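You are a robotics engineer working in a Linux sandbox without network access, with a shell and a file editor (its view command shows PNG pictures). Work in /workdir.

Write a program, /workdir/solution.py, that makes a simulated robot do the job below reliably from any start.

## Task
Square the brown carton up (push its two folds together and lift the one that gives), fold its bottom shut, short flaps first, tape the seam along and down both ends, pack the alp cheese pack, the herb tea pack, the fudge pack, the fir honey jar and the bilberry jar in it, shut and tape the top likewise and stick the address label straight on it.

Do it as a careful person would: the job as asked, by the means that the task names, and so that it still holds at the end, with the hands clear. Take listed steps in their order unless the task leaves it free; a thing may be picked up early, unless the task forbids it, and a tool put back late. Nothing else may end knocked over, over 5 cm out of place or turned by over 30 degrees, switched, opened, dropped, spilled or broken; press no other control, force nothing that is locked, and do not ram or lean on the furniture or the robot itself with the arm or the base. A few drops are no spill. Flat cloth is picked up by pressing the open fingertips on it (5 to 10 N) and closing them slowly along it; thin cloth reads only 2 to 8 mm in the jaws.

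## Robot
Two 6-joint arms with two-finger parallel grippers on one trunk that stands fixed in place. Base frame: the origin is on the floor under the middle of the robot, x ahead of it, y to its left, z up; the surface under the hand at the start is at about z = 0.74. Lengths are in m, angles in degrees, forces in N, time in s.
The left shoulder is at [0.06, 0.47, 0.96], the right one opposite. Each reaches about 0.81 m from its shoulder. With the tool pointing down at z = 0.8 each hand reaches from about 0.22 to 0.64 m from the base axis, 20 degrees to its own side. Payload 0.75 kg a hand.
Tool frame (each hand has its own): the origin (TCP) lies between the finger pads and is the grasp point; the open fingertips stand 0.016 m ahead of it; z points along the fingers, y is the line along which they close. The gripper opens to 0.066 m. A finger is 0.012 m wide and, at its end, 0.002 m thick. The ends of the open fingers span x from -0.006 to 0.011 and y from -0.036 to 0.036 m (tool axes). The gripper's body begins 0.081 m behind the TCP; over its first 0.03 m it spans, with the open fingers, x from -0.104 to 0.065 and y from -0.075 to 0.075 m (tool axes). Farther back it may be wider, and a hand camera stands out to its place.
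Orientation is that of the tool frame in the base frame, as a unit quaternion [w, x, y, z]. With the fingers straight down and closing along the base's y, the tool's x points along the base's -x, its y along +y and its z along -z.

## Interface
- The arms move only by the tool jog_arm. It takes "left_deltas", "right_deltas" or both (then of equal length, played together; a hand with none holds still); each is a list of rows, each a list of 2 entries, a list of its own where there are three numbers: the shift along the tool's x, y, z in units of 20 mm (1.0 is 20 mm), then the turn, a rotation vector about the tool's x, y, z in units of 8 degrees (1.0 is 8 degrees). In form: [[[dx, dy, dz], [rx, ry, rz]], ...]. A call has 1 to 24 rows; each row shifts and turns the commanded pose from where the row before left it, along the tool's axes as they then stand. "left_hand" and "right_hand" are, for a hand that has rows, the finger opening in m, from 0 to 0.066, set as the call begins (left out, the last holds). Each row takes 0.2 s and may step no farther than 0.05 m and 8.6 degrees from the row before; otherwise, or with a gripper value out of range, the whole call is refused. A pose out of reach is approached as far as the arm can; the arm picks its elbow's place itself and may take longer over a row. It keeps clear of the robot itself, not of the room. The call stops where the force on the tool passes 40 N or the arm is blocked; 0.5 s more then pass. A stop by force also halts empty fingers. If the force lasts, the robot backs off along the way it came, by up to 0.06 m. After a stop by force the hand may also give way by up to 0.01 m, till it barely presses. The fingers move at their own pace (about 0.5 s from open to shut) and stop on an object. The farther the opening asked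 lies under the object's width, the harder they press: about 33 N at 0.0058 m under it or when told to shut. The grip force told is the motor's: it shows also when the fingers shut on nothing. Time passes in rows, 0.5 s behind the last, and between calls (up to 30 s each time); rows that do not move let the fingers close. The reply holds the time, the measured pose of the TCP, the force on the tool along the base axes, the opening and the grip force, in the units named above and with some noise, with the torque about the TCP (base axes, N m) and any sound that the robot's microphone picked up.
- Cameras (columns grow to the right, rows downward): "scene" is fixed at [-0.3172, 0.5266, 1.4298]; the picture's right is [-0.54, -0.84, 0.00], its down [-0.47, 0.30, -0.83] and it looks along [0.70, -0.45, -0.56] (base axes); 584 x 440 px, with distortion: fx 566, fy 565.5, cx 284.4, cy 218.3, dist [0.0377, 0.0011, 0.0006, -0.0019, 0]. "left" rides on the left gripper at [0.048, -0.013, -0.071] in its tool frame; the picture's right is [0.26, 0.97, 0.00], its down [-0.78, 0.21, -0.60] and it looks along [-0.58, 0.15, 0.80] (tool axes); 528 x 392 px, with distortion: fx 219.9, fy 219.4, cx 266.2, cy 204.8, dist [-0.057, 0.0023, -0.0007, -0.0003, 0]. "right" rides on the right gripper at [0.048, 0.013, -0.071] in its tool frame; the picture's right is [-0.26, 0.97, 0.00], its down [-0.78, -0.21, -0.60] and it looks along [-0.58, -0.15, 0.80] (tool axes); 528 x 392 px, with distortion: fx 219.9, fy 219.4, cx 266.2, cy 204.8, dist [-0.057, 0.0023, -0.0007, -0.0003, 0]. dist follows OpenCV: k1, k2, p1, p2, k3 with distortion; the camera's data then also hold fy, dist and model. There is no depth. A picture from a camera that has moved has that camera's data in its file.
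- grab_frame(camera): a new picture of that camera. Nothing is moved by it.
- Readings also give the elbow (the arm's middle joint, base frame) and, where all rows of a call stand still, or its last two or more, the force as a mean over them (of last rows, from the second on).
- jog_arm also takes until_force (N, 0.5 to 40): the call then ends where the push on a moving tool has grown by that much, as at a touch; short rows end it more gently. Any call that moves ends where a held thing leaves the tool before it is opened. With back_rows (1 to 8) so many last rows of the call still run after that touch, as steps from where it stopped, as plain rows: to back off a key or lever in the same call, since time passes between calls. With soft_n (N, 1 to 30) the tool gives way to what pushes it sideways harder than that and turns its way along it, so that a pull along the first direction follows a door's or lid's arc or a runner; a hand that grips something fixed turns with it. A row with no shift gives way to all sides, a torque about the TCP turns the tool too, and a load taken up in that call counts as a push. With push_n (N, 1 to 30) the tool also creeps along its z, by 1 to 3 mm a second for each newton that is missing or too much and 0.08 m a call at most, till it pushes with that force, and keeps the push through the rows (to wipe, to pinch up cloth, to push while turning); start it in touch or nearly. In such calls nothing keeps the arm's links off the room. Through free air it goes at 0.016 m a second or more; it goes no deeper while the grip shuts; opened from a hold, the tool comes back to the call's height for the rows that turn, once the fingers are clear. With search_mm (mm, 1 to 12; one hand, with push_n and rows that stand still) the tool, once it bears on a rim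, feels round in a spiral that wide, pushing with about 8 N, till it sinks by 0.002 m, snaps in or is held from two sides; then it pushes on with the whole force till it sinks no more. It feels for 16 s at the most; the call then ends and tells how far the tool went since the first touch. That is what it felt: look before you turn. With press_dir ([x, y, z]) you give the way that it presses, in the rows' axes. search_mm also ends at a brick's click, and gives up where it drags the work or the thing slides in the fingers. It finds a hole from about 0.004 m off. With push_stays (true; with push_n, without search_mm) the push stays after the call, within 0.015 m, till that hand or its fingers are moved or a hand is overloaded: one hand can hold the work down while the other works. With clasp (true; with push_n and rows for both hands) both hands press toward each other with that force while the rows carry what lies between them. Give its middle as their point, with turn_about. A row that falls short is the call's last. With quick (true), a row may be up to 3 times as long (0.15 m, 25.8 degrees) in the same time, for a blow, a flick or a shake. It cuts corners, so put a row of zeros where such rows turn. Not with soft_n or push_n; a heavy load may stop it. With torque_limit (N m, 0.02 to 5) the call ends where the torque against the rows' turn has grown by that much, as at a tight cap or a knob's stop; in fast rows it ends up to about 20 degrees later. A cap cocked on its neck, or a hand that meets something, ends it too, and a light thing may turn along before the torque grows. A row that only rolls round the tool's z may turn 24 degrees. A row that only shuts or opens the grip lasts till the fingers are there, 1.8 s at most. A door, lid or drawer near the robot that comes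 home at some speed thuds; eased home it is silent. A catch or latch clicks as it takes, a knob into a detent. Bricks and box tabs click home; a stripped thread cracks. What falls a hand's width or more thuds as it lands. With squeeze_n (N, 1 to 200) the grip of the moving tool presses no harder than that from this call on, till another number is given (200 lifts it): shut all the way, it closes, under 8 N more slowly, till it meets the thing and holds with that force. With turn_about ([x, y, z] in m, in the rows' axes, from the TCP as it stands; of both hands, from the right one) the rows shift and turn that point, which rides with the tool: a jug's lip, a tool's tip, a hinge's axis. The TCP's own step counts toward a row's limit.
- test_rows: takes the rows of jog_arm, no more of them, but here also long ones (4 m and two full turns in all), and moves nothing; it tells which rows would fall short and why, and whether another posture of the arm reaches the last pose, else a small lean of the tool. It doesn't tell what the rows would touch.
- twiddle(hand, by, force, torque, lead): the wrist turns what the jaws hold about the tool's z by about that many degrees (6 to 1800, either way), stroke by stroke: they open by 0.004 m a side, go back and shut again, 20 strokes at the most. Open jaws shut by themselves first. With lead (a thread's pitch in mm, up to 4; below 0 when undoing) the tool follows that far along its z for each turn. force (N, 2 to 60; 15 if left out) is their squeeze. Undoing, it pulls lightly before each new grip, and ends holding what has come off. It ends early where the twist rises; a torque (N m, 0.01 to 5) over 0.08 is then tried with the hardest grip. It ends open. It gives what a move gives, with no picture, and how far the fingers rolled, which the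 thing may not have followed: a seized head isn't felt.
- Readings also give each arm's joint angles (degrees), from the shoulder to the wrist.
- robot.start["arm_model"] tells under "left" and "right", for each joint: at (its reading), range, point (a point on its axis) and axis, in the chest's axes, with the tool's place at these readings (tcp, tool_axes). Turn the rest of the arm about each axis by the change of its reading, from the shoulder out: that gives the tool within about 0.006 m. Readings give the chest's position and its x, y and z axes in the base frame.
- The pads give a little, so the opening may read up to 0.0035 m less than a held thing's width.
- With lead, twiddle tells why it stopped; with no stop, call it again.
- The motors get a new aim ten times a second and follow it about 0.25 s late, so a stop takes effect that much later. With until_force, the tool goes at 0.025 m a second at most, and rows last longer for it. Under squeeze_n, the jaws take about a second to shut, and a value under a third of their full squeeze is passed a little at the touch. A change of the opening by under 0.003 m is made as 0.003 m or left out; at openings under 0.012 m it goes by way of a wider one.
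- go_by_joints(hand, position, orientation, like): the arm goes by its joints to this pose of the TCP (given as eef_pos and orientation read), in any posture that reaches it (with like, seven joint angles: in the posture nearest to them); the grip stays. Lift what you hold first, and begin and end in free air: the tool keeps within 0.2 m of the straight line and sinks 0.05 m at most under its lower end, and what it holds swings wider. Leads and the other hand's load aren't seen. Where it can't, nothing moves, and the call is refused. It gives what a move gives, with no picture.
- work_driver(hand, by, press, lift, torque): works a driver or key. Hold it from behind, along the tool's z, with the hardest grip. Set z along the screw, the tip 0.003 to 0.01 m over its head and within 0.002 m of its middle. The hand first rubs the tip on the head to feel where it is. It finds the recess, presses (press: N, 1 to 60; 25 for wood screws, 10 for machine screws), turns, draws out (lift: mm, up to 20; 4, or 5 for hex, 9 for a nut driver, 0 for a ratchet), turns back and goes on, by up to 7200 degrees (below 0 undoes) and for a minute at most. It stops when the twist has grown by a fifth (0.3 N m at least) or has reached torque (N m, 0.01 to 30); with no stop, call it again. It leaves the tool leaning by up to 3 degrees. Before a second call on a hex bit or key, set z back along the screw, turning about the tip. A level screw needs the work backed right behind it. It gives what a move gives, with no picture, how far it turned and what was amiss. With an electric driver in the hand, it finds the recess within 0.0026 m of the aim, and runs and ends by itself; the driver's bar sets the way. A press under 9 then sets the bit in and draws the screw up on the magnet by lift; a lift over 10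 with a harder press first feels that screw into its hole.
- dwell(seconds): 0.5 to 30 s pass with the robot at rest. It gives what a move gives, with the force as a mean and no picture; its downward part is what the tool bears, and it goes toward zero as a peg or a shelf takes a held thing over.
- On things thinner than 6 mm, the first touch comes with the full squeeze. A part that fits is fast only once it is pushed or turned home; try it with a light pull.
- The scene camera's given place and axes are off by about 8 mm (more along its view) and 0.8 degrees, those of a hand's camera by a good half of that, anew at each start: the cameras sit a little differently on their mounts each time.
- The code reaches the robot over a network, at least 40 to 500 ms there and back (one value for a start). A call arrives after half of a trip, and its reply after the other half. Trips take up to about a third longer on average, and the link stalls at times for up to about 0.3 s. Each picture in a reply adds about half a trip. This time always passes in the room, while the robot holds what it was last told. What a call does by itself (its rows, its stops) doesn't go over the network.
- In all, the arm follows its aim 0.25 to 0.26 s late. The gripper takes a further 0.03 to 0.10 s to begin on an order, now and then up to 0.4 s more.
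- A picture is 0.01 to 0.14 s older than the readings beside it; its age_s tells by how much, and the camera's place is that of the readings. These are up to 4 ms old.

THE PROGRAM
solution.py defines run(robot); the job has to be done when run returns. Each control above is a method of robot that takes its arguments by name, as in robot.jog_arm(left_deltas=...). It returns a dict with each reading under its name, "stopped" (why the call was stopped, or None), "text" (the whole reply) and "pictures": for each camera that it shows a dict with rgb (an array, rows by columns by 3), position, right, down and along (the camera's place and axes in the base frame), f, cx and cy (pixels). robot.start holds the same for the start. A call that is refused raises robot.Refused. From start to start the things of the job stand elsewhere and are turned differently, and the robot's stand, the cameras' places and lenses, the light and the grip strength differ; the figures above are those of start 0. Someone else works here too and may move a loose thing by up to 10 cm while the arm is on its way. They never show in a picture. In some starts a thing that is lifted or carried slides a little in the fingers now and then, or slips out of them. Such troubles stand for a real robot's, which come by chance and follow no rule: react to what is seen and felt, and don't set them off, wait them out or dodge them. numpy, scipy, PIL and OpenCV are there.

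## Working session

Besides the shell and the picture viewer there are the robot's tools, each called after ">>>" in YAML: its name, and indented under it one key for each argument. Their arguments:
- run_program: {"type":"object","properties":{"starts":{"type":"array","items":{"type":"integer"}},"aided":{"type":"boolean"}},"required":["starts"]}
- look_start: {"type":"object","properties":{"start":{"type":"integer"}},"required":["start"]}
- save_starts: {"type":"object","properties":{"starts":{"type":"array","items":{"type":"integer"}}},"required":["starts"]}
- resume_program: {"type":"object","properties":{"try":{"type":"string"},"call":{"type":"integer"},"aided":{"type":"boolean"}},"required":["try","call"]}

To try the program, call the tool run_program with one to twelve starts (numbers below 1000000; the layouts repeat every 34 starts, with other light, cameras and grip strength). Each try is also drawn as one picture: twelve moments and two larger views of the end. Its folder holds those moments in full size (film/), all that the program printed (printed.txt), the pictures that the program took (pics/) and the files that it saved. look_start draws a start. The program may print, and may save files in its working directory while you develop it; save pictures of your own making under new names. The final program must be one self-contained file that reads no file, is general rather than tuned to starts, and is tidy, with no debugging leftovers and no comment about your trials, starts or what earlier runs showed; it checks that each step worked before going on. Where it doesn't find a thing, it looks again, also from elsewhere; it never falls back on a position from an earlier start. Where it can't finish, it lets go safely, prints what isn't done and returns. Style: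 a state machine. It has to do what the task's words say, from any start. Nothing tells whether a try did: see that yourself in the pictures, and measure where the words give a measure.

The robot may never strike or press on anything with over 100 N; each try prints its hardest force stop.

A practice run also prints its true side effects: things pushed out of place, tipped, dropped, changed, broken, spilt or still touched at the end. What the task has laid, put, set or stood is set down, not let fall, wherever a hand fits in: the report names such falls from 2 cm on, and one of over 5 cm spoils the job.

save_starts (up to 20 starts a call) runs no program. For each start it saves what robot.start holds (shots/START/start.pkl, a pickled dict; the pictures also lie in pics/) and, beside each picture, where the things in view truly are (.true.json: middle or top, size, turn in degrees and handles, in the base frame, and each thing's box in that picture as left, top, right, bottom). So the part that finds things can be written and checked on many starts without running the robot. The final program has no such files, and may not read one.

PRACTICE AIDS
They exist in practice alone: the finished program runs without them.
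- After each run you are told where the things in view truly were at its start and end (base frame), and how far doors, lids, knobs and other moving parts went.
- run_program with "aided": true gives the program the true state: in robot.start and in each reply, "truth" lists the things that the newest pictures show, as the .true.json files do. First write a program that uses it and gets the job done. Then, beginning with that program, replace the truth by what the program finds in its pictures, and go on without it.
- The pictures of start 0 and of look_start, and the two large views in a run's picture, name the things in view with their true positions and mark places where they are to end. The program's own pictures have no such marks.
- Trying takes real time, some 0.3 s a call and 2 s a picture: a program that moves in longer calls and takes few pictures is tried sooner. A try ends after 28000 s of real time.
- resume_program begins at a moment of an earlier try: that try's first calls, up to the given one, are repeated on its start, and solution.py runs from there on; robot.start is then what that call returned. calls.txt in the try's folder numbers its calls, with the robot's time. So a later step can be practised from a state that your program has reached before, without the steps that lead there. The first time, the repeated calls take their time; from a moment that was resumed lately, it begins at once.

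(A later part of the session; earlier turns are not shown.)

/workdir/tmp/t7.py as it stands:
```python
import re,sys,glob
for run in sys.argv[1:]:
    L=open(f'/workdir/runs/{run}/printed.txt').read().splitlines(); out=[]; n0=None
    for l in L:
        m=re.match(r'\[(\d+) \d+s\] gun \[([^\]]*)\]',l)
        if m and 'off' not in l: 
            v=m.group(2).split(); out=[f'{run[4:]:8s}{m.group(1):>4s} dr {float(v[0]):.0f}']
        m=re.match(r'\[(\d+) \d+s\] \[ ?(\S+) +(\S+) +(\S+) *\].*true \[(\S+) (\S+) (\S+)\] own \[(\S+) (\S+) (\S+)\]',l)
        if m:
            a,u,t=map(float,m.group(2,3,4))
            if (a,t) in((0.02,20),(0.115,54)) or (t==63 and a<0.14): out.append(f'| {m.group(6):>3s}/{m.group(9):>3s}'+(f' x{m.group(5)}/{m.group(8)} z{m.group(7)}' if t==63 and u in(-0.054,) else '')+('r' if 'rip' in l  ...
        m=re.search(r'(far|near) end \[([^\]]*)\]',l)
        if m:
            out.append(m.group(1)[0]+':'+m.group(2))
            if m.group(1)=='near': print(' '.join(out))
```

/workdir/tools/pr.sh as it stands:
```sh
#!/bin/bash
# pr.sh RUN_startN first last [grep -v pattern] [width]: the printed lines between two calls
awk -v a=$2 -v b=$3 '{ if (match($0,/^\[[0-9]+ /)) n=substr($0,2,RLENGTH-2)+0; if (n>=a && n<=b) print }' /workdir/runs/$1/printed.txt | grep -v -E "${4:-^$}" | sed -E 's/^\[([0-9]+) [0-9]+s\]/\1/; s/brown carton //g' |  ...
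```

```bash
cd /workdir && cat src/p1_arm.py
```

```text
# ---------------------------------------------------------------- the arms

UPPER_ARM, FOREARM, HAND, ELBOW_BEND = 0.30594, 0.3, 0.2, 11.31
WRIST_REACH = 0.601
# The wrist stays bent to one side, because rows can't pass through its straight position.
JOINT_LOW = vec(-168, -98, 8, -168, 10, -168)
JOINT_HIGH = vec(168, 66, 172, 168, 121, 168)
JOINT_LEVER = np.radians(vec(0.5, 0.5, 0.4, 0.2, 0.2, 0.12))
JOINT_FRICTION = vec(0.1, 0.95, 0.48, 0.15, 0.15, 0.1)
JOINT_STIFFNESS = vec(160, 170, 150, 70, 45, 6)
FINGERTIP = 0.016
OPEN = 0.066
DOWN = axes_from(-Z, Y)
FINGER_RINGS = vec(0.001, 0.011, 0.023, 0.038, 0.055, 0.075)
TIP_BALLS = 12
HAND_BALLS = np.array([(0, y, -0.092, 0.02) for y in (-0.058, -0.03, 0, 0.03, 0.058)]
                      + [(0.05, y, -0.086, 0.017) for y in (-0.012, 0.012)]
                      + [(-0.082, 0, -0.12, 0.03), (-0.04, 0, -0.125, 0.026)]
                      + [(0, 0, z, 0.036) for z in (-0.128, -0.165, -0.2)])
NO_LOAD = np.zeros((0, 4))
ROBOT_BLOCKS = [Block.spanning((-0.3, -0.64, 0.6), (0.18, 0.64, 0.83)),
                Block.spanning((-0.26, -0.06, 0.8), (-0.14, 0.06, 1.8))]


def at_tip(point, axes):
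    """The tool pose with the fingertips at a point."""
    return pose(point - FINGERTIP * axes[:, 2], axes)


def leaning(degrees, toward):
    """Tool axes, pointing down but for a lean toward an azimuth, the jaws closing in the plane of the lean."""
    return spin(Z, toward + 90) @ spin(X, degrees) @ DOWN


def rolled(frame):
    """The same grip with the two fingers swapped."""
    return frame @ pose(axes=spin(Z, 180))


class Arm:
    """One arm: its kinematics, its shape and what it was last told."""

    def __init__(self, name):
        self.name = name
        self.mirror = -1 if name == "left" else 1
        self.shoulder = vec(0.06, -0.47 * self.mirror, 0.96)
        self.offsets = np.zeros(6)      # true joint angles less their readings
        self.read = np.zeros(6)         # the joint angles that the motors report
        self.aim = np.zeros(6)          # the true joint angles wanted
        self.sent = np.zeros(6)         # the command that is to bring them about
        self.drift = np.zeros(6)        # the way that each joint last moved
        self.push = np.zeros(3)         # the force that the hand is to exert
        self.push_point = FINGERTIP * Z
        self.gap = OPEN
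        self.shunned = []               # joint angles at which the robot would not go on
        self.hold()

    def hold(self, frame=pose(axes=DOWN), balls=NO_LOAD, weight=0.0, max_tilt=120):
        """Notes what the hand holds: its frame in the tool's, balls round it, its weight and how far its z may tip."""
        self.load = np.c_[carry(frame, balls[:, :3]), balls[:, 3]]
        self.weight, self.upward, self.max_tilt = weight, frame[:3, 2], max_tilt

    def chain(self, q):
        """The elbow, the wrist, and the axes of the base, the forearm and the tool."""
        base = spin(Z, self.mirror * q[..., 0])
        elbow = self.shoulder + UPPER_ARM * (base @ spin(Y, q[..., 1] + ELBOW_BEND))[..., 2]
        fore = base @ spin(Y, q[..., 1] + q[..., 2])
        tool = fore @ spin(Z, self.mirror * q[..., 3]) @ spin(Y, q[..., 4]) @ spin(Z, self.mirror * q[..., 5])
        return elbow, elbow + FOREARM * fore[..., 2], base, fore, tool

    def tool(self, q):
        _, wrist, _, _, axes = self.chain(q)
        return pose(wrist + HAND * axes[..., 2], axes)

    def joints(self, frames):
        """Joint angles for tool poses, and how far inside its range the arm stays (degrees or mm)."""
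        frames = np.asarray(frames)
        span = frames[..., :3, 3] - HAND * frames[..., :3, 2] - self.shoulder
        reach = np.linalg.norm(span, axis=-1)
        fold = np.degrees(np.arccos(np.clip(
            (reach ** 2 - UPPER_ARM ** 2 - FOREARM ** 2) / (2 * UPPER_ARM * FOREARM), -1, 1)))
        upper = np.degrees(np.arccos(span[..., 2] / reach)
                           - np.arctan2(FOREARM * sin(fold), UPPER_ARM + FOREARM * cos(fold)))
        m = np.swapaxes(spin(Z, azimuth(span)) @ spin(Y, upper + fold), -1, -2) @ frames[..., :3, :3]
        q = np.stack([self.mirror * azimuth(span), upper - ELBOW_BEND, fold + ELBOW_BEND,
                      self.mirror * azimuth(m[..., :, 2]), np.degrees(np.arccos(np.clip(m[..., 2, 2], -1, 1))),
                      self.mirror * np.degrees(np.arctan2(m[..., 2, 1], -m[..., 2, 0]))], -1)
        return q, np.minimum(np.minimum(q - JOINT_LOW, JOINT_HIGH - q).min(-1), 1000 * (WRIST_REACH - reach))

    def drawn_in(self, frame):
        """A tool pose, shifted toward the shoulder as far as is needed to bring it well within reach."""
        span = frame[:3, 3] - HAND * frame[:3, 2] - self.shoulder
        return shifted(frame, -unit(span) * max(np.linalg.norm(span) + 0.012 - WRIST_REACH, 0))

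    def give(self, q, force):
        """How far the joints yield when the hand exerts a force."""
        elbow, wrist, base, fore, tool = self.chain(q)
        point = wrist + tool @ (HAND * Z + self.push_point)
        axes = [self.mirror * Z, base[:, 1], base[:, 1], self.mirror * fore[:, 2],
                (fore @ spin(Z, self.mirror * q[3]))[:, 1], self.mirror * tool[:, 2]]
        pivots = np.array([self.shoulder, self.shoulder, elbow, wrist, wrist, wrist])
        return np.degrees(np.cross(axes, point - pivots) @ force / JOINT_STIFFNESS)

    def hand_balls(self, gap, load):
        """Balls (x, y, z, radius) that fill the hand and its load, in the tool frame, fingertips first."""
        radius = np.minimum(0.001 + 0.195 * FINGER_RINGS, 0.012)
        width = np.minimum(0.006 + 0.39 * FINGER_RINGS, 0.03) - radius
        fingers = [(a * w, b * (gap / 2 + r), FINGERTIP - d, r)
                   for d, r, w in zip(FINGER_RINGS, radius, width) for a in (-1, 1) for b in (-1, 1)]
        return np.vstack([fingers, HAND_BALLS, load])

    def balls(self, q, gap=None, load=None):
        """Centres and radii of balls that fill the arm, for each row of joint angles. The upper arm's come last."""
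        hand = self.hand_balls(self.gap if gap is None else gap, self.load if load is None else load)
        elbow, wrist, _, _, tool = self.chain(np.atleast_2d(q))
        centres = [wrist[:, None] + (hand[:, :3] + HAND * Z) @ np.swapaxes(tool, 1, 2),
                   wrist[:, None] + vec(0.15, 0.3, 0.45, 0.6, 0.8)[:, None] * (elbow - wrist)[:, None],
                   elbow[:, None] + vec(0, 0.25, 0.5, 0.75, 1)[:, None] * (self.shoulder - elbow)[:, None],
                   np.broadcast_to(self.shoulder - 0.08 * Z, (len(tool), 1, 3))]
        return np.concatenate(centres, 1), np.r_[hand[:, 3], [0.038] * 5, 0.055, 0.045, 0.045, 0.045, 0.08, 0.1]

    def apart(self, q, other, gap=None):
        """The room left to the balls of the other arm, for each row of joint angles."""
        centres, radii = self.balls(q, gap)
        distances = np.linalg.norm(centres[:, :, None] - other[0][:, None], axis=-1)
        return (distances - radii[:, None] - other[1]).min((1, 2)) - 0.008

    def rooms(self, q, blocks, other=None, gap=None, touching=False):
        """The room between the arm and each obstacle, for each row of joint angles.

        other holds the balls of the other arm. With touching, the fingertips and the load don't count.
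        """
        centres, radii = self.balls(q, gap)
        moving = np.arange(len(radii) - 6)
        if touching:
            moving = np.r_[TIP_BALLS:len(moving) - 5 - len(self.load), moving[-5:]]
        points, sizes = centres[:, moving], radii[moving]
        room = [(block.distance(points) - sizes).min(1) for block in blocks + ROBOT_BLOCKS]
        room.append((points[..., 2] - TABLE - sizes).min(1))
        own = np.linalg.norm(points[:, :-5, None] - centres[:, None, -5:], axis=-1)
        room.append((own - sizes[:-5, None] - radii[-5:]).min((1, 2)))
        if other is not None:
            room.append(self.apart(q, other, gap))
        return np.array(room)

    def clearance(self, *arguments):
        return self.rooms(*arguments).min(0)

    @property
    def where(self):
        """The tool's pose as measured."""
        return self.tool(self.read + self.offsets)

    @property
    def target(self):
        return self.tool(self.aim)

    @property
    def tip(self):
        return carry(self.where, FINGERTIP * Z)


def joint_line(points, spacing):
    """Evenly spaced joint angles along a chain of joint angles, both ends included."""
    points = np.array(points)
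    along = np.r_[0, np.cumsum(np.linalg.norm(np.diff(points, axis=0) * JOINT_LEVER, axis=1) + 1e-9)]
    marks = np.linspace(0, along[-1], int(along[-1] / spacing) + 2)
    return np.column_stack([np.interp(marks, along, joint) for joint in points.T])


def find_route(arm, goal, blocks, other, gap):
    """A chain of joint angles from the arm's aim to a goal that keeps clear of everything, or None."""
    ends = np.array([arm.aim, goal])
    end_rooms = arm.rooms(ends, blocks, other, gap)[:, None] - 0.003
    rng = np.random.default_rng(0)

    def clear(a, b):
        line = joint_line([a, b], 0.015)
        from_ends = np.linalg.norm((line[:, None] - ends) * JOINT_LEVER, axis=-1)
        wanted = np.minimum((end_rooms + 0.12 * from_ends).min(2), 0.022)
        return (np.all(arm.tool(line)[:, 2, :3] @ arm.upward > cos(arm.max_tilt))
                and np.all(arm.rooms(line, blocks, other, gap) > wanted))

    def length(chain):
        return np.linalg.norm(np.diff(chain, axis=0) * JOINT_LEVER, axis=1).sum()

    def shortened(chain):
        for _ in range(60):
            marks = joint_line(chain, 0.03)
            i, j = np.sort(rng.choice(len(marks), 2, replace=False))
            along = np.array([length(chain[:k + 1]) for k in range(len(chain))]) / length(chain) * (len(marks) - 1)
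            shorter = np.vstack([chain[along < i], marks[[i, j]], chain[along > j + 1e-6]])
            if length(shorter) < length(chain) - 0.01 and clear(marks[i], marks[j]):
                chain = shorter
        return chain

    if clear(*ends):
        return ends
    trees = [[ends[:1]], [ends[1:]]]
    for k in range(1200):
        grown, opposite = trees[k % 2], trees[1 - k % 2]
        if k < 12:
            sample = arm.joints(shifted(arm.tool(ends[k % 2]), 0.04 * (1 + k // 2) * Z))[0]
        else:
            sample = ends[0] + rng.uniform(-0.2, 1.2, 6) * (ends[1] - ends[0]) + rng.normal(0, 30, 6)
        sample = np.clip(sample, JOINT_LOW + (3, 3, 22, 3, 3, 3), JOINT_HIGH - 3)
        branch = min(grown, key=lambda chain: length([chain[-1], sample]))
        node = branch[-1] + (sample - branch[-1]) * min(1, rng.uniform(0.04, 0.3) / length([branch[-1], sample]))
        if not clear(branch[-1], node):
            continue
        grown.append(np.vstack([branch, node]))
        for meeting in sorted(opposite, key=lambda chain: length([chain[-1], node]))[:2]:
            if clear(node, meeting[-1]):
                chain = np.vstack([grown[-1], meeting[::-1]])
                return shortened(chain[::-1] if k % 2 else chain)
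    return None


class Body:
    """Moves the two arms and keeps their readings."""

    def __init__(self, robot):
        self.robot = robot
        self.left, self.right = self.arms = Arm("left"), Arm("right")
        self.sounds = []
        self.note(robot.start)
        for arm in self.arms:
            self.adopt(arm)

    def other(self, arm):
        return self.right if arm is self.left else self.left

    def note(self, reply):
        self.reply = reply
        if reply.get("heard"):
            self.sounds.append(str(reply["heard"]))
        for arm in self.arms:
            w, x, y, z = reply[arm.name + "_orientation"]
            frame = pose(reply[arm.name + "_eef_pos"], Rotation.from_quat([x, y, z, w]).as_matrix())
            arm.read = arm.joints(frame)[0]

    @staticmethod
    def adopt(arm):
        """Takes the measured pose as the commanded one, as the robot does after a stop."""
        arm.sent, arm.aim = arm.read.copy(), arm.read + arm.offsets
        arm.drift, arm.push = np.zeros(6), np.zeros(3)

    def opening(self, arm):
        return self.reply[arm.name + "_finger_gap"]

    def force(self, arm):
        return vec(*self.reply[arm.name + "_contact_force"])

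    def play(self, tracks, rest=1, push=None, gaps=None, **options):
        """Follows rows of joint angles, leading the soft joints by their friction and by the push wanted."""
        count = len(next(iter(tracks.values())))
        states = {}
        for arm, track in tracks.items():
            force = vec(*(push or {}).get(arm, arm.push))
            aim, drift, rows = arm.aim, arm.drift, [np.r_[arm.sent, arm.aim, arm.drift, arm.push]]
            for k, q in enumerate(track, 1):
                now = arm.push + (force - arm.push) * k / count
                drift, aim = np.clip(drift + (q - aim) / 0.15, -1, 1), q
                rows.append(np.r_[q - arm.offsets + JOINT_FRICTION * drift + arm.give(q, now + arm.weight * Z), q, drift, now])
            states[arm] = np.array(rows)
        parts = np.ones(count)
        for arm, rows in states.items():
            frames = arm.tool(rows[:, :6])
            parts = np.maximum.reduce([parts, np.linalg.norm(np.diff(frames[:, :3, 3], axis=0), axis=1) / 0.042,
                                       np.linalg.norm(turn_between(frames[:-1], frames[1:]), axis=1) / 7.8])
        marks = np.r_[0, np.concatenate([k + np.arange(1, n + 1) / n for k, n in enumerate(np.ceil(parts))]),
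                      [count] * rest]
        for arm, rows in states.items():
            states[arm] = np.column_stack([np.interp(marks, np.arange(count + 1), column) for column in rows.T])
        for arm, gap in (gaps or {}).items():
            options[arm.name + "_hand"] = arm.gap = float(gap)
        for first in range(0, len(marks) - 1, 24):
            self.send({arm: rows[first:first + 25] for arm, rows in states.items()}, options)

    def send(self, states, options):
        deltas = {}
        for arm, rows in states.items():
            frames = arm.tool(rows[:, :6])
            shifts = np.einsum("nij,ni->nj", frames[:-1, :3, :3], np.diff(frames[:, :3, 3], axis=0))
            turns = turn_between(frames[:-1], frames[1:])
            deltas[arm.name + "_deltas"] = np.stack([shifts / 0.02, turns / 8], 1).tolist()
            arm.sent, arm.aim, arm.drift, arm.push = np.split(rows[-1], [6, 12, 18])
        self.note(self.robot.jog_arm(**deltas, **options))
        short = any("out of reach" in key for key in self.reply)
        if short or self.reply["stopped"]:
            for arm in states:
                self.adopt(arm)
                arm.shunned += [arm.aim] if short else []
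            raise Trouble("a pose was out of reach" if short else f"the arm stopped: {self.reply['stopped']}")

    def move(self, ways, step=0.025, turn=6.0, rows=1, **options):
        """Goes in straight lines through one or more tool poses for each arm, the arms in step."""
        ways = {arm: np.concatenate([[arm.target], np.reshape(way, (-1, 4, 4))]) for arm, way in ways.items()}
        counts = rows
        for way in ways.values():
            counts = np.maximum(counts, np.maximum(np.linalg.norm(np.diff(way[:, :3, 3], axis=0), axis=1) / step,
                                                   np.linalg.norm(turn_between(way[:-1], way[1:]), axis=1) / turn))
        counts = np.ceil(counts - 1e-6)
        tracks = {}
        for arm, way in ways.items():
            frames = np.concatenate([between(a, b, np.arange(1, n + 1) / n) for a, b, n in zip(way, way[1:], counts)])
            tracks[arm], margins = arm.joints(frames)
            jumps = np.abs(np.diff(np.vstack([arm.aim, tracks[arm]]), axis=0))
            if margins.min() < min(-3, arm.joints(way[0])[1] - 1) or jumps.max() > 60:
                raise Trouble(f"the {arm.name} arm can't follow its way")
        self.play(tracks, **options)

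    def stay(self, *arms, **options):
        self.move({arm: arm.target for arm in arms}, **options)

    def grip(self, arm, gap, **options):
        self.stay(arm, gaps={arm: gap}, rest=4, **options)

    def feel(self, directions, limit, stride=0.004):
        """Moves hands on till each meets something, and leaves them just touching. Tells how far each went."""
        def resistance(arm):
            return (1500 * (arm.target - arm.where)[:3, 3] - self.force(arm)) @ directions[arm]

        starts = {arm: arm.target for arm in directions}
        idle = {arm: np.clip(resistance(arm), 0, 7) for arm in directions}
        for _ in range(int(limit / stride) + 3):
            free = [arm for arm in directions if resistance(arm) < idle[arm] + 12]
            if not free:
                break
            self.move({arm: shifted(arm.target, stride * directions[arm]) for arm in free})
        else:
            raise Trouble("a hand did not meet what it felt for")
        gone = {arm: ((arm.where - starts[arm])[:3, 3] @ way) * way for arm, way in directions.items()}
        self.move({arm: shifted(starts[arm], gone[arm]) for arm in directions}, rest=0)
        return gone

    def settle(self, *arms):
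        """In free air, learns how far each arm sags under its command, to make up for it from now on."""
        for arm in arms:
            arm.sent = arm.sent + 0.7 * np.clip(arm.read + arm.offsets - arm.aim, -3, 3)

    def trim(self, *arms, tolerance=0.0015):
        """In free air, moves the hands on till they are measured where they were told to go."""
        for _ in range(2):
            goals = {arm: arm.target for arm in arms if np.linalg.norm(
                carry(arm.where, arm.push_point) - carry(arm.target, arm.push_point)) > tolerance}
            for arm in goals:
                error = np.clip(arm.read + arm.offsets - arm.aim, -4, 4)
                arm.aim, arm.sent = arm.aim + error, arm.sent + error
            if goals:
                self.move(goals, rest=1)

    def travel(self, goals, blocks, gaps=None):
        """Takes the arms to tool poses (or joint angles) by routes that keep clear of the blocks and each other."""
        goals = {arm: goal if goal.ndim == 1 else arm.joints(goal)[0] for arm, goal in goals.items()}
        gaps = gaps or {}
        if any(arm.joints(arm.tool(q))[1] < -3 or q[2] < 16 for arm, q in goals.items()):
            raise Trouble("a goal is out of reach")
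        for order in itertools.permutations(goals):
            routes, standing = {}, {arm: arm.aim for arm in self.arms}
            for arm in order:
                other = self.other(arm)
                route = find_route(arm, goals[arm], blocks, other.balls(standing[other]), gaps.get(arm))
                if route is None:
                    break
                routes[arm], standing[arm] = route, goals[arm]
            else:
                break
        else:
            raise Trouble("no clear route")
        lines = {arm: joint_line(route, 0.035) for arm, route in routes.items()}
        count = max(map(len, lines.values()))
        even = {arm: line[np.minimum(np.arange(count), len(line) - 1)] for arm, line in lines.items()}
        together = len(even) == 1 or self.left.apart(even[self.left], self.right.balls(even[self.right])).min() > 0.025
        for batch in [even] if together else [{arm: line} for arm, line in lines.items()]:
            self.play({arm: line[1:] for arm, line in batch.items()}, rest=2,
                      push={arm: np.zeros(3) for arm in batch}, gaps={arm: gaps[arm] for arm in batch if arm in gaps})
            self.settle(*batch)
```

```bash
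cd /workdir && bash tools/pr.sh 082_start108 247 262 'zzz' 230; echo;  bash tools/pr.sh 082_start108 730 775 'zzz' 200 | grep " 5[48] \| 63 "; echo; bash tools/pr.sh 082_start102 660 690 'zzz' 200 | grep " 5[48] \| 63 "; ls runs | grep -c .; python3 tmp/t7.py $(ls runs | grep "^07[0-9]_\|^080") | cut -c1-140
```

```text
247 [0.136 -0.012 63 ] rip true [141 -0 2] own [117 -13 4] box [358 -46 881] 160 90 F [0 6 -4] [-1 0 6]
249 [0.136 -0.025 63 ] rip true [135 3 9] own [112 -18 6] box [358 -46 881] 160 90 F [6 -1 2] [-1 1 7]
251 [0.136 -0.04 63 ] true [135 26 10] own [107 -16 -5] box [359 -46 881] 160 90 F [3 -1 2] [-0 -0 6]
253 [0.136 -0.054 63 ] true [146 51 -11] own [103 -14 -30] box [359 -46 881] 160 90 F [2 -1 -3] [0 -1 7]
255 [0.148 -0.054 63 ] true [174 46 -28] own [133 -20 -45] box [359 -46 881] 160 90 F [-4 6 -3] [0 -1 7]
257 [0.176 -0.01 40 ] true [199 56 10] own [166 -7 -14] box [359 -46 881] 160 90 F [2 -0 -7] [0 -1 6]
259 [0.126 0.08 20 ] snap true [152 57 104] own [127 -10 76] box [359 -46 881] 160 90 F [0 -0 -7] [1 -0 7]
260 return_gun

754 [0.115 0.012 54 ] rip, rip true [103 -1 14] own [108 -4 -4] box [356 -37 797] 157 90 F [-5 5 2] [2 -0 11]
756 [0.12 0.012 58 ] rip true [111 -3 13] own [114 -8 -5] box [356 -37 797] 157 90 F [-5 4 2] [2 -2 11]
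758 [0.124 0.012 58 ] true [115 -4 13] own [118 -8 -4] box [356 -37 797] 157 90 F [-4 4 0] [2 -1 10]
760 [0.128 0.012 58 ] true [117 -2 14] own [121 -7 -5] box [356 -37 797] 157 90 F [-5 5 3] [2 -0 11]
762 [0.132 0.012 58 ] true [123 -4 13] own [125 -8 -4] box [356 -37 797] 157 90 F [-5 5 2] [2 -2 12]
764 [0.136 0.012 58 ] true [132 -4 10] own [131 -9 -5] box [356 -37 797] 157 90 F [-2 4 3] [1 -1 11]
766 [0.14 0.012 58 ] true [147 0 -15] own [140 -4 -21] box [356 -37 797] 157 90 F [-4 5 -3] [2 -1 11]
768 [0.136 -0.012 63 ] rip true [140 -5 -16] own [123 -12 -6] box [356 -37 797] 157 90 F [3 6 -4] [-1 1 9]
770 [0.136 -0.025 63 ] rip true [139 -8 -25] own [123 -14 -15] box [357 -37 797] 157 90 F [7 3 -3] [-0 0 9]
772 [0.136 -0.04 63 ] rip true [140 -7 -39] own [122 -14 -30] box [358 -37 797] 157 90 F [10 0 -2] [-3 0 9]
774 [0.136 -0.054 63 ] true [140 -7 -53] own [121 -14 -43] box [358 -37 797] 157 90 F [10 -0 -2] [-2 1 9]

667 [0.115 0.012 54 ] rip, rip true [103 4 15] own [111 -7 -5] box [361 -37 797] 154 90 F [-4 4 2] [2 -3 12]
669 [0.12 0.012 58 ] rip true [111 1 14] own [117 -8 -6] box [361 -37 797] 154 90 F [-3 3 2] [3 -2 12]
671 [0.124 0.012 58 ] true [114 2 13] own [120 -8 -6] box [361 -37 797] 154 90 F [-6 4 1] [2 -2 12]
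673 [0.128 0.012 58 ] true [118 1 14] own [125 -8 -6] box [361 -37 797] 154 90 F [-5 4 1] [3 -1 11]
675 [0.132 0.012 58 ] true [121 1 14] own [129 -8 -6] box [361 -37 797] 154 90 F [-4 4 0] [2 -2 12]
677 [0.136 0.012 58 ] true [133 3 10] own [135 -8 -6] box [361 -37 797] 154 90 F [-2 5 1] [3 -1 11]
679 [0.14 0.012 58 ] true [151 8 -17] own [146 -5 -20] box [361 -37 797] 154 90 F [-4 5 -3] [3 -3 11]
681 [0.136 -0.012 63 ] rip true [142 6 -21] own [123 -15 -5] box [361 -38 797] 155 90 F [4 4 -3] [-1 -0 8]
683 [0.136 -0.025 63 ] true [141 10 -28] own [122 -16 -11] box [361 -38 797] 155 90 F [8 0 -2] [-1 -0 9]
685 [0.136 -0.04 63 ] rip true [143 20 -44] own [121 -15 -27] box [361 -38 797] 155 90 F [8 -0 -0] [0 -1 10]
687 [0.136 -0.054 63 ] true [144 24 -58] own [120 -16 -40] box [361 -38 797] 155 90 F [5 3 -1] [-0 -1 11]
689 [0.148 -0.054 63 ] true [152 16 -57] own [133 -23 -46] box [361 -38 797] 155 90 F [-5 5 -3] [3 -1 12]
181
start13  176 dr 51 |   2/ -2 |   0/ -4 |  -5/ -6r |  -8/ -8r | -10/-11r | -12/-11 x140/123 z-54 f:20 19 20 24 n:74 73 73 73
start13  574 dr 48 |   1/ -1 |  -1/ -5 |   2/ -7r |   1/ -9 |  -2/-11r |  -3/-11 x139/125 z-55r f:49 46 48 51 n:77 76 76 74
start16  336 dr 55 f:49 47 54 52 n:1 0 1 1
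start16  413 dr 51 |   8/  4 |   3/ -4 |   6/ -7r |   2/ -9 |   1/-10r |   0/-10 x139/121 z-55 f:42 43 38 48 n:76 74 73 72
start16  840 dr 53 |   6/  1 |   3/ -5 |   1/-10r |   2/ -8r |   4/-10 |   1/-10 x138/126 z-64r f:58 55 53 59 n:76 76 75 79
start20  357 dr 48 |  13/  2 |   4/ -4 |  -4/ -7r |  -5/ -8 |  -6/ -9r |  -4/ -8 x141/118 z-45r f:17 17 18 20 n:73 74 75 72
start27  310 dr 48 |  10/ -2 |   7/ -5 |  10/ -9r |  13/ -8r |   9/ -9r |  10/-11 x140/123 z-51 f:22 19 19 19 n:71 68 65 70
start27  719 dr 50 |   3/  0 |  -3/ -5 |  -3/ -7r |  -3/ -7r |  -7/-12 |  -5/-11 x138/123 z-53r f:33 32 34 37 n:79 74 72 71
start3   214 dr 49 |   6/ -3 |   8/ -4 |   6/ -6r |   3/ -7r |   2/ -9 |  -1/-12 x140/124 z-51r f:48 49 50 52 n:71 70 71 71
start3   612 dr 49 |   5/  1 |   0/ -5 |  -2/ -8r |  -4/-11 |  -2/ -9r |  -1/ -9 x139/127 z-57r f:57 50 54 54 n:72 69 68 65
start0   357 dr 48 |   5/ -0 |  -1/ -4 |   6/ -6r |   5/ -7r |   2/ -9r |   2/-11 x140/124 z-55 f:30 28 30 33 n:79 78 78 81
start0   876 dr 49 |   5/  1 |   1/ -5 |   1/ -8r |  -0/ -9 |  -1/-11r |  -4/-12 x139/125 z-59r f:48 46 54 51 n:89 87 89 85
start1   187 dr 50 |   8/  1 |   2/ -3 |  -2/ -7r |  -4/ -8r |  -6/-10 |  -5/-10 x139/122 z-50r f:30 30 33 38 n:72 70 69 72
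start1   632 dr 49 |   5/  2 |   1/ -5 |   3/-10r |   5/-10r |   4/-11r |   5/-10 x139/123 z-56r f:46 44 49 48 n:70 67 64 59
start14  381 dr 50 |  11/  3 |   4/ -3 |  -4/ -7r |  -6/ -9r |  -7/-10 |  -4/ -9 x140/119 z-48r f:41 40 42 44 n:72 75 72 71
start14  772 dr 49 |   8/  1 |   8/ -3 |  17/ -9r |  19/ -9 |  19/-10r |  18/-10 x140/124 z-63r f:55 53 54 55 n:78 70 70 71
start20  201 dr 49 |  10/  2 |   7/ -3 |   8/ -6r |   3/ -8r |   4/ -9r |   3/ -9 x140/121 z-54 f:29 31 31 34 n:71 70 71 69
start20  648 dr 48 |   6/  1 |   2/ -4 |   1/ -8r |  -0/ -9r |  -3/-12r |  -2/-11 x138/124 z-53 f:44 45 43 47 n:69 67 66 63
start27  272 dr 46 |   2/  3 |  -4/ -5 |   8/ -5r |   6/ -8r |   4/-11 |   5/-12 x141/119 z-46r f:26 25 25 24 n:72 70 71 71
start27  679 dr 48 |   4/  1 |  -1/ -4 |   6/ -8r |   4/-10r |   2/-10r |   2/-13 x139/123 z-53 f:30 31 31 31 n:77 72 72 73
start5   317 dr 51 |   4/  3 |  -2/ -7 |  -3/ -6r |  -5/ -7 |  -8/ -9r |  -8/-10 x140/120 z-42r f:31 35 36 39 n:75 77 72 71
start6   321 dr 49 |   6/  2 |  -0/ -5 |  -1/ -4r |  -2/ -7r |  -4/ -9r |  -5/ -9 x140/120 z-53 f:39 38 42 46 n:69 70 72 70
start6   709 dr 47 |   5/  3 |   5/ -3 |  22/ -5r |  23/-10 |  23/-12r |  23/-12 x141/120 z-60 f:52 51 54 53 n:78 77 75 80
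start7   641 dr 50 |  10/  2 |   6/ -5 |  13/ -9r |  15/ -7 |  12/ -9r |  12/-10 x140/121 z-62 f:33 34 35 36 n:75 73 73 73
start7  1063 dr 49 |   7/  3 |   2/ -3 |  15/ -9r |  19/ -9r |  20/ -8 |  19/-10 x142/118 z-65r f:49 48 53 53 n:74 71 70 70
start8   275 dr 48 |  10/  2 |   6/ -5 |   8/ -5r |   8/ -8r |   4/-12r |   6/-12 x139/124 z-52 f:39 39 36 38 n:82 80 80 80
start9   241 dr 49 |   8/  1 |   1/ -4 |   5/ -6r |   2/ -9r |   0/-11r |  -1/-12 x138/120 z-51 f:38 36 38 42 n:71 71 71 71
start9   649 dr 50 |   3/ -1 |   3/ -3 |   1/ -6 |  -5/-10r |  -4/-13 |  -7/-16 x92/99 z14 f:50 48 49 53 n:4 5 2 1
start9   777 dr 50 |   5/  1 |   1/ -4 |  -0/ -6 |  -6/-11r |  -5/-14 |  -7/-15 x91/97 z12 f:49 51 51 52 n:4 3 1 2
start9   905 dr 50 |   5/ -0 |   1/ -4 |  -0/ -5 |  -7/-11r |  -7/-14 |  -8/-14 x90/96 z12 f:50 50 54 53 n:8 8 2 3
start9  1031 dr 52 |   4/ -0 |   1/ -4 |   2/ -4 |  -6/-11r |  -7/-15 |  -9/-17 x92/97 z13 f:53 51 53 54 n:6 7 1 2
start7   274 dr 47 |   4/  0 |   5/ -3 |  23/ -7r |  25/ -8 |  28/ -9r |  27/-10 x142/116 z-61 f:32 32 34 37 n:1 24 71 71
start7   402 dr 49 |   9/  1 |   6/ -3 |  21/ -9r |  21/ -8 |  21/ -9r |  21/ -9 x140/119 z-61 f:33 36 35 33 n:71 71 69 71
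start7   274 dr 47 |   8/ -0 |   5/ -4 |  23/ -8r |  26/ -7 |  27/-11r |  27/-11 x143/116 z-59 f:38 32 33 38 n:72 71 71 71
start6   213 dr 47 |   3/  0 |  -1/ -5 |   7/ -9r |  18/ -6r |  18/-10r |  18/-11 x143/116 z-50 f:36 40 38 45 n:72 76 73 75
start10  206 dr 51 |   5/ -0 |   6/ -5 |  13/ -6r |  14/ -8 |   9/-10r |   9/-10 x139/122 z-64 f:45 43 45 47 n:74 69 72 71
start10  640 dr 51 |   3/ -0 |   0/ -7 |   3/ -9r |   3/-10 |   6/ -9r |   6/ -9 x140/123 z-65r f:58 56 56 56 n:71 73 69 70
start11  212 dr 48 |   8/  1 |   3/ -4 |  15/ -5r |  12/ -8 |  14/ -8r |  13/ -9 x142/117 z-54 f:23 25 29 33 n:74 73 71 71
start11  631 dr 48 |   6/ -1 |   6/ -5 |  33/-10 |  41/-10 |  43/-10 |  44/-10 x145/113 z-55 f:48 46 48 49 n:1 1 2 1
start11  744 dr 49 |   4/ -0 |   2/ -3 |   3/ -8r |   3/ -8 |   4/ -8r |   2/ -9 x139/123 z-59r f:51 53 52 53 n:74 70 68 68
start12  256 dr 48 |   3/  1 |  -0/ -5 |   9/ -4r |   4/ -8r |   3/-10 |   5/ -9 x140/122 z-49r f:25 25 27 25 n:77 77 79 82
start12  661 dr 48 |   5/ -1 |  -0/ -6 |   4/ -8r |   4/ -8 |   2/-12r |   2/-12 x140/124 z-57r f:51 49 51 53 n:80 79 85 84
start15  191 dr 48 |   5/ -2 |   4/ -6 |   7/ -5r |   5/ -7 |   0/-10r |  -1/-11 x140/121 z-57 f:40 40 45 44 n:75 73 73 76
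start15  581 dr 49 |   3/ -2 |   3/ -6 |   5/ -8r |   4/ -9r |   2/-12r |   4/-10 x141/123 z-58r f:53 54 58 56 n:78 78 78 76
start17  267 dr 51 |   4/  0 |  -1/ -5 |  -2/ -6r |  -5/ -8 |  -4/ -9r |  -6/ -8 x139/120 z-46r f:29 29 35 37 n:75 77 78 77
start17  677 dr 49 |   1/ -0 |  -6/ -5 |  -3/ -8r |  -4/ -9r |  -8/-13r |  -5/-10 x138/124 z-54r f:49 53 52 50 n:78 74 72 72
start21  205 dr 48 |   7/ -1 |   5/ -5 |  10/ -6r |   7/ -8r |   6/-10r |   5/ -9 x139/119 z-47 f:32 32 34 32 n:72 72 71 72
start21  597 dr 47 |   0/ -1 |   1/ -5 |  11/ -7r |  19/ -7r |  20/-10 |  20/-10 x142/119 z-52 f:47 45 46 46 n:68 68 66 60
start22  257 dr 50 |   5/  1 |   3/ -5 |  10/ -7r |   9/ -7 |  10/ -7r |  10/ -7 x140/120 z-57 f:29 28 35 38 n:75 76 75 75
start22  657 dr 51 |   1/  0 |  -3/ -6 |   4/ -8r |   2/-11 |   5/-10r |  10/ -7 x140/121 z-61r f:52 51 57 52 n:78 77 74 73
start23  198 dr 49 |   8/  2 |   1/ -6 |  -1/ -5r |  -5/ -9r |  -5/ -9 |  -6/ -8 x140/119 z-50r f:30 30 33 36 n:73 69 70 65
start23  611 dr 50 |   2/ -1 |  -1/ -5 |   4/ -7r |   2/ -9 |   0/-11r |   1/-11 x140/124 z-55r f:47 48 49 49 n:72 69 66 69
start24  210 dr 49 |   3/ -1 |  -2/ -6 |  -2/ -6r |  -1/ -7r |  -7/-10 |  -7/-11 x139/122 z-46r f:28 28 29 32 n:77 74 73 73
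start4   216 dr 50 |   3/ -3 |   1/ -6 |   6/ -6r |   5/ -7r |   3/ -9r |   0/-11 x139/123 z-54 f:27 26 26 27 n:74 70 71 68
start4   619 dr 47 |   1/ -2 |   5/ -5 |  26/ -7 |  28/-10 |  30/-10 |  33/ -9 x142/118 z-54 f:39 38 43 45 n:1 1 1 2
start4   749 dr 48 |   2/ -1 |   3/ -5 |  34/ -8 |  38/ -9 |  40/-10 |  46/-10 x145/113 z-54 f:39 40 42 45 n:2 3 3 2
start4   877 dr 52 |   3/  1 |  -4/ -5 |  -1/ -8r |  -2/ -7r |  -5/-11r |  -3/ -9 x139/123 z-53 f:40 42 41 44 n:74 69 68 65
start25  233 dr 49 |   6/  2 |  -2/ -9 |  -6/-12r | -10/-15 | -12/-17r | -12/-18 x141/119 z-41r f:34 36 38 40 n:72 71 73 77
start25  624 dr 49 |  -0/  0 |  -6/ -8 |  -9/-13r | -10/-14r | -15/-18 | -15/-17 x140/123 z-51r f:50 50 48 48 n:75 72 72 68
start26  183 dr 51 |   1/ -3 |  -1/ -6 |  -2/-13r |  -3/-14r |  -4/-15r |  -4/-15 x139/122 z-57 f:32 31 31 35 n:72 73 76 74
start26  587 dr 51 |  -2/ -2 |  -4/ -8 |  -3/-14r |  -4/-15r |  -5/-17 |  -0/-15 x139/122 z-67r f:52 54 53 58 n:82 74 77 72
start28  228 dr 51 |   4/  1 |   1/ -6 |   0/-11r |  -2/-15r |  -2/-15 |  -3/-15 x139/123 z-50r f:26 27 26 28 n:72 71 70 71
start28  643 dr 50 |   3/ -0 |  -1/ -5 |  -4/-14r |  -3/-15 |  -4/-16r |  -4/-16 x139/124 z-55r f:49 52 55 54 n:71 70 70 69
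start29  189 dr 49 |   3/  0 |  -2/ -7 |  -9/-13r | -11/-14 | -13/-16r | -14/-17 x138/123 z-56 f:52 51 53 50 n:70 68 69 67
start29  605 dr 49 |   0/ -2 |  -5/ -6 |   2/-14r |   3/-14 |   1/-16r |  -1/-19 x140/119 z-64r f:60 56 56 55 n:74 73 73 75
start30  214 dr 48 |   3/  1 |  -3/ -5 |   3/-12r |   4/-14 |   3/-16r |   1/-18 x141/119 z-61 f:31 31 32 35 n:80 78 79 78
start30  619 dr 48 |   5/ -1 |  -4/ -7 |  -1/-15r |  -2/-17 |   0/-16r |   1/-17 x139/119 z-59r f:46 46 49 52 n:82 80 80 80
start31  263 dr 48 |   3/  0 |   3/ -6 |  10/-12r |   8/-15r |   7/-16r |   6/-16 x140/120 z-53 f:31 32 32 36 n:71 73 72 77
start31  697 dr 46 |   4/  2 |   2/ -7 |  12/-14r |  22/-15 |  31/-14 |  31/-13 x144/115 z-61 f:50 50 50 49 n:72 72 67 64
start5   196 dr 48 |   4/ -1 |  -1/ -7 |  -1/-12r |  -6/-14r |  -7/-16 |  -8/-17 x139/119 z-48r f:30 33 34 42 n:73 74 73 74
start5   593 dr 48 |   5/ -1 |  -0/ -7 |   1/-13r |   1/-13r |   0/-16r |  -0/-16 x140/122 z-51 f:55 58 54 60 n:68 65 68 65
start8   243 dr 47 |   5/ -0 |   0/ -8 |   5/-12r |  11/-15r |   9/-17r |  11/-17 x140/120 z-55 f:36 38 36 40 n:77 77 76 75
start8   635 dr 48 |   4/ -1 |  -0/ -7 |   7/-13r |  10/-14 |  10/-16r |  10/-18 x141/119 z-58r f:52 54 51 53 n:79 77 75 75
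start9   201 dr 50 |   4/  0 |   1/ -6 |   1/-13r |   1/-14r |  -2/-16r |  -3/-18 x139/123 z-54 f:37 38 39 41 n:71 73 70 71
start9   591 dr 50 |   4/ -0 |   1/ -6 |  -4/-14r |  -4/-17 |  -5/-17r |  -5/-18 x138/124 z-59r f:52 51 51 50 n:76 73 74 71
start34  207 dr 48 |   8/  0 |   8/ -8 |  35/-12 |  41/-13 |  39/-16 |  41/-16 x144/116 z-50 f:28 25 29 33 n:2 1 1 2
start34  319 dr 49 |   4/  1 |  -3/ -8 |  -2/-13r |  -5/-14r |  -5/-16r |  -8/-17 x140/122 z-52 f:28 27 27 28 n:80 77 77 77
start34  726 dr 49 |   1/ -0 |  -4/ -7 |  -7/-13r |  -9/-14r | -10/-16r | -10/-17 x139/120 z-53 f:56 53 61 58 n:77 76 76 77
start35  191 dr 50 |   5/ -0 |   2/ -6 |  -2/-14r |  -2/-13 |  -6/-16r |  -6/-16 x140/119 z-61 f:37 36 37 38 n:72 70 69 71
start35  594 dr 51 |   3/ -1 |   3/ -4 |   4/-15r |   8/-13r |   8/-13 |  11/-13 x139/120 z-66r f:49 49 47 49 n:73 72 69 69
start36  214 dr 49 |   4/ -0 |  -3/ -7 |  -1/-13r |  -4/-13r |  -5/-15r |  -6/-17 x140/123 z-52 f:30 31 35 37 n:77 73 72 76
start36  609 dr 49 |   2/ -1 |  -3/ -6 |  -8/-13r | -10/-15 | -10/-17r | -10/-17 x138/125 z-56r f:53 49 50 50 n:77 79 80 82
start37  243 dr 49 |   5/  2 |   7/ -6 |   0/-11r |   0/-13 |  -2/-16r |  -3/-17 x142/117 z-41r f:47 46 45 46 n:76 72 69 72
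start37  695 dr 50 |   2/  0 |  -5/ -6 | -10/-14r | -11/-15 | -12/-17r | -13/-17 x140/124 z-54 f:55 50 53 51 n:77 73 71 70
start40  202 dr 48 |   4/ -1 |   1/ -4 |  10/-13r |  10/-14 |   8/-16r |   6/-16 x140/119 z-55 f:38 36 40 44 n:74 74 74 73
start40  660 dr 50 |   1/ -1 |  -1/ -5 |  -3/-14r |  -2/-16 |  -2/-16r |  -1/-16 x140/122 z-61r f:51 49 50 50 n:70 71 71 68
start41  190 dr 48 |   9/  2 |  -0/ -6 |  13/-13r |  15/-14 |  13/-15r |  14/-14 x141/119 z-58 f:34 30 36 37 n:72 74 72 69
start41  582 dr 47 |   3/ -2 |  -1/ -5 |  15/-15r |  19/-16 |  23/-14r |  25/-14 x143/115 z-61r f:50 49 48 58 n:76 76 73 73
start48  241 dr 52 |   2/  0 |   2/ -7 | -10/-12r | -11/-13 | -13/-15r | -14/-14 x140/119 z-43 f:50 49 49 45 n:72 73 70 70
start48  634 dr 51 |   3/  1 |  -0/ -4 |  -6/-14r |  -6/-15 |  -7/-15r |  -7/-14 x139/123 z-54r f:58 56 53 52 n:69 66 66 64
start52  201 dr 46 |   3/  0 |  -1/ -8 |   4/-13r |   9/-13 |  11/-14r |  12/-15 x143/111 z-43r f:27 27 30 32 n:75 75 76 74
start52  633 dr 46 |   3/ -0 |   6/ -6 |  17/-16r |  24/-16r |  27/-16 |  27/-16 x143/117 z-54 f:45 48 50 52 n:72 70 70 68
start58  244 dr 51 |   3/ -0 |  -6/ -9 |  -7/-12r | -12/-15r | -13/-16 | -15/-17 x140/120 z-48r f:27 26 31 35 n:76 74 72 74
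start58  653 dr 49 |  -2/ -3 |  -4/ -7 |  -9/-13r | -10/-16 | -11/-16r |  -9/-15 x139/123 z-57r f:53 51 52 53 n:82 80 78 77
start67  196 dr 48 |   8/ -1 |   4/ -7 |   7/-11r |   4/-14r |   1/-17r |   1/-16 x140/121 z-53 f:27 26 28 28 n:69 69 68 69
start67  660 dr 49 |   3/ -1 |   0/ -6 |  -1/-14r |  -3/-16 |  -2/-17r |  -2/-16 x139/126 z-59r f:40 41 43 48 n:71 68 70 69
```

```bash
cd /workdir && cat tools/res.py; sed -n 1,90p src/dev.py | cut -c1-220 | grep -n "def \|class " ; grep -n "def drive" -A22 src/dev.py | cut -c1-240; bash tools/st.sh 082_start108 | tr '\n' ' ' | cut -c1-1500; echo; bash tools/st.sh 079_start52 | tr '\n' ' '| cut -c1-1500; echo; bash tools/st.sh 079_start34 | tr '\n' ' '| cut -c1-1500; grep -n "^ROLL" src/p3_things.py
```

```text
"""res.py RUN_startN:call[:until[:state]] ... : builds a solution.py that resumes whichever of these moments it is started from"""
import sys,pickle,os
rows=[]
for a in sys.argv[1:]:
    p=a.split(':')+['','']; L=pickle.load(open(f'/workdir/runs/{p[0]}/log.pkl','rb')); e=[e for e in L if e['n']<=int(p[1])][-1]
    assert os.path.exists(f'/workdir/runs/{p[0]}/snap_{p[1]}.pkl'),a
    rows.append((list(map(float,e['left']['pos']))+list(map(float,e['right']['pos']))+[e['t']/1000],p[0],int(p[1]),p[2] or 'done',p[3] or None))
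extra=open('/workdir/exp/x.py').read() if os.environ.get('X') else 'fix=None\n'
open('/workdir/exp/r.py','w').write(extra+f'''def main(robot):
    s=robot.start; here=np.r_[s['left_eef_pos'],s['right_eef_pos'],s['time']/1000]
    _,run,call,until,state=min({rows!r},key=lambda r:np.linalg.norm(here-r[0]))
    print('RESUME',run,call); drive(robot,(run,call),until=until,state=state,fix=fix)
''')
os.system('bash /workdir/tools/mk.sh r')
5:class Tap:
6:    def __init__(s, robot):
9:    def keep(s, r):
13:    def __getattr__(s, name):
15:        def call(**k):
24:class Dump(pickle.Pickler):
25:    def persistent_id(s, o):
28:class Load(pickle.Unpickler):
29:    def persistent_load(s, name): return TAP[0] if name == 'tap' else globals()[name]
32:def _body(s, robot): BODY[:] = [s]; _init(s, robot)
34:def run(robot):
40:def say(*a): print(f'[{TAP[0].n} {BODY[0].reply["time"]:.0f}s]',' '.join(' '.join(map(str,a)).split()).replace('[ ','[').replace('. ',' ').replace('.]',']'))
41:def wall(): return ([t['now'] for t in TAP[0].fresh if t['name'] in('brown carton left wall','brown carton right wall')]+[None])[0]
42:def true_box():
52:def found(s,views,*a):
57:def find(s,views,*a):
62:def drive(robot,resume=None,until='done',state=None,fix=None):
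81:def true_carton(job):
62:def drive(robot,resume=None,until='done',state=None,fix=None):
63-    if resume:
64-        robot.n=resume[1]; job=Load(open(f'/workdir/runs/{resume[0]}/snap_{resume[1]}.pkl','rb')).load(); BODY[:]=[job.body]
65-        for a in job.arms:
66-            for k,v in Arm(a.name).__dict__.items(): a.__dict__.setdefault(k,v)
67-        if not hasattr(job,'fields'):
68-            st=pickle.load(open(f"/workdir/shots/{int(resume[0].split('start')[1])%34}/start.pkl",'rb')); b=Body.__new__(Body); b.left,b.right=b.arms=Arm('left'),Arm('right'); b.sounds=[]; b.note(st)
69-            job.fields={a:View(Camera(a.name,c),st['pictures'][a.name],[c],[OPEN]) for a,c in zip(job.arms,b.arms)}
70-        if state: job.state=state
71-        if fix: fix(job)
72-    else: job=Job(robot)
73-    for v in job.fields.values(): v.rgb=v.brightness=v.roughness=None
74-    try:
75-        while job.state not in(until,'done'):
76-            Dump(open(f'snap_{robot.n}.pkl','wb')).dump(job); say(job.state); job.step()
77-        Dump(open(f'snap_{robot.n}.pkl','wb')).dump(job); say('end')
78-    finally:
79-        pickle.dump(dict(fits=FITS,offsets=[a.offsets for a in job.arms],cams=[(c.correction,c.table_colour) for c in job.cameras.values()]),open('extra.pkl','wb'))
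80-    return job
81-def true_carton(job):
82-    T={t['name'][13:]:t for t in TAP[0].fresh or [] if t['name'].startswith('brown carton')}
83-    V={'back bottom flap':(-.056,0,.08675),'front bottom flap':(-.056,0,-.08675),'back top flap':(.056,0,.08675),'front top flap':(.056,0,-.08675),
84-       'left bottom flap':(-.052,.12175,0),'right bottom flap':(-.052,-.12175,0),'left top flap':(.052,.12175,0),'right top flap':(.052,-.12175,0)}
0 survey;39 gather;39 make_room;63 square;94 true_up;98 stand_up;119 fold_short_flaps;153 fold_long_flaps;171 place_for_taping;175 fetch_gun;189 tape;260 return_gun;269 check_tape;<<there is not enough tape on the near end.>>;283 place_for_taping;303 fetch_gun;315 tape;379 return_gun;388 check_tape;398 turn_over;421 align;446 splay;474 pick;485 put;506 pick;518 put;537 pick;550 put;567 pick;578 put;597 pick;608 put;627 fold_short_flaps;650 fold_long_flaps;689 place_for_taping;693 fetch_gun;707 tape;781 return_gun;790 check_tape;800 peel_label;815 stick_label;836 press_label;883 tidy_gun;883 rest;884 end; 

0 survey;40 gather;40 make_room;67 square;100 true_up;104 stand_up;123 fold_short_flaps;159 fold_long_flaps;177 place_for_taping;181 fetch_gun;194 tape;261 return_gun;270 check_tape;280 turn_over;302 align;327 splay;356 pick;367 put;387 pick;400 put;420 pick;431 put;451 pick;463 put;482 pick;495 put;515 fold_short_flaps;538 fold_long_flaps;578 place_for_taping;<<the arm stopped: stopped in row 3 (left hand): the>>;594 place_for_taping;613 fetch_gun;626 tape;695 return_gun;704 check_tape;714 peel_label;728 stick_label;747 press_label;795 tidy_gun;795 rest;797 end; 

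0 survey;39 gather;39 make_room;76 square;107 true_up;111 stand_up;131 fold_short_flaps;165 fold_long_flaps;183 place_for_taping;187 fetch_gun;200 tape;273 return_gun;282 check_tape;<<there is not enough tape on the near end.>>;296 place_for_taping;300 fetch_gun;312 tape;372 return_gun;381 check_tape;393 turn_over;417 align;442 splay;471 pick;482 put;502 pick;<<the herb tea pack has been moved.>>;514 pick;534 put;554 pick;565 put;581 pick;594 put;613 pick;624 put;643 fold_short_flaps;666 fold_long_flaps;703 place_for_taping;707 fetch_gun;719 tape;786 return_gun;795 check_tape;805 peel_label;817 stick_label;838 press_label;887 tidy_gun;887 rest;888 end; 
204:ROLL, ROLLER, ROLLER_RADIUS = vec(-0.112, 0.061, 0), vec(-0.006, 0.001, 0.029), 0.012
```

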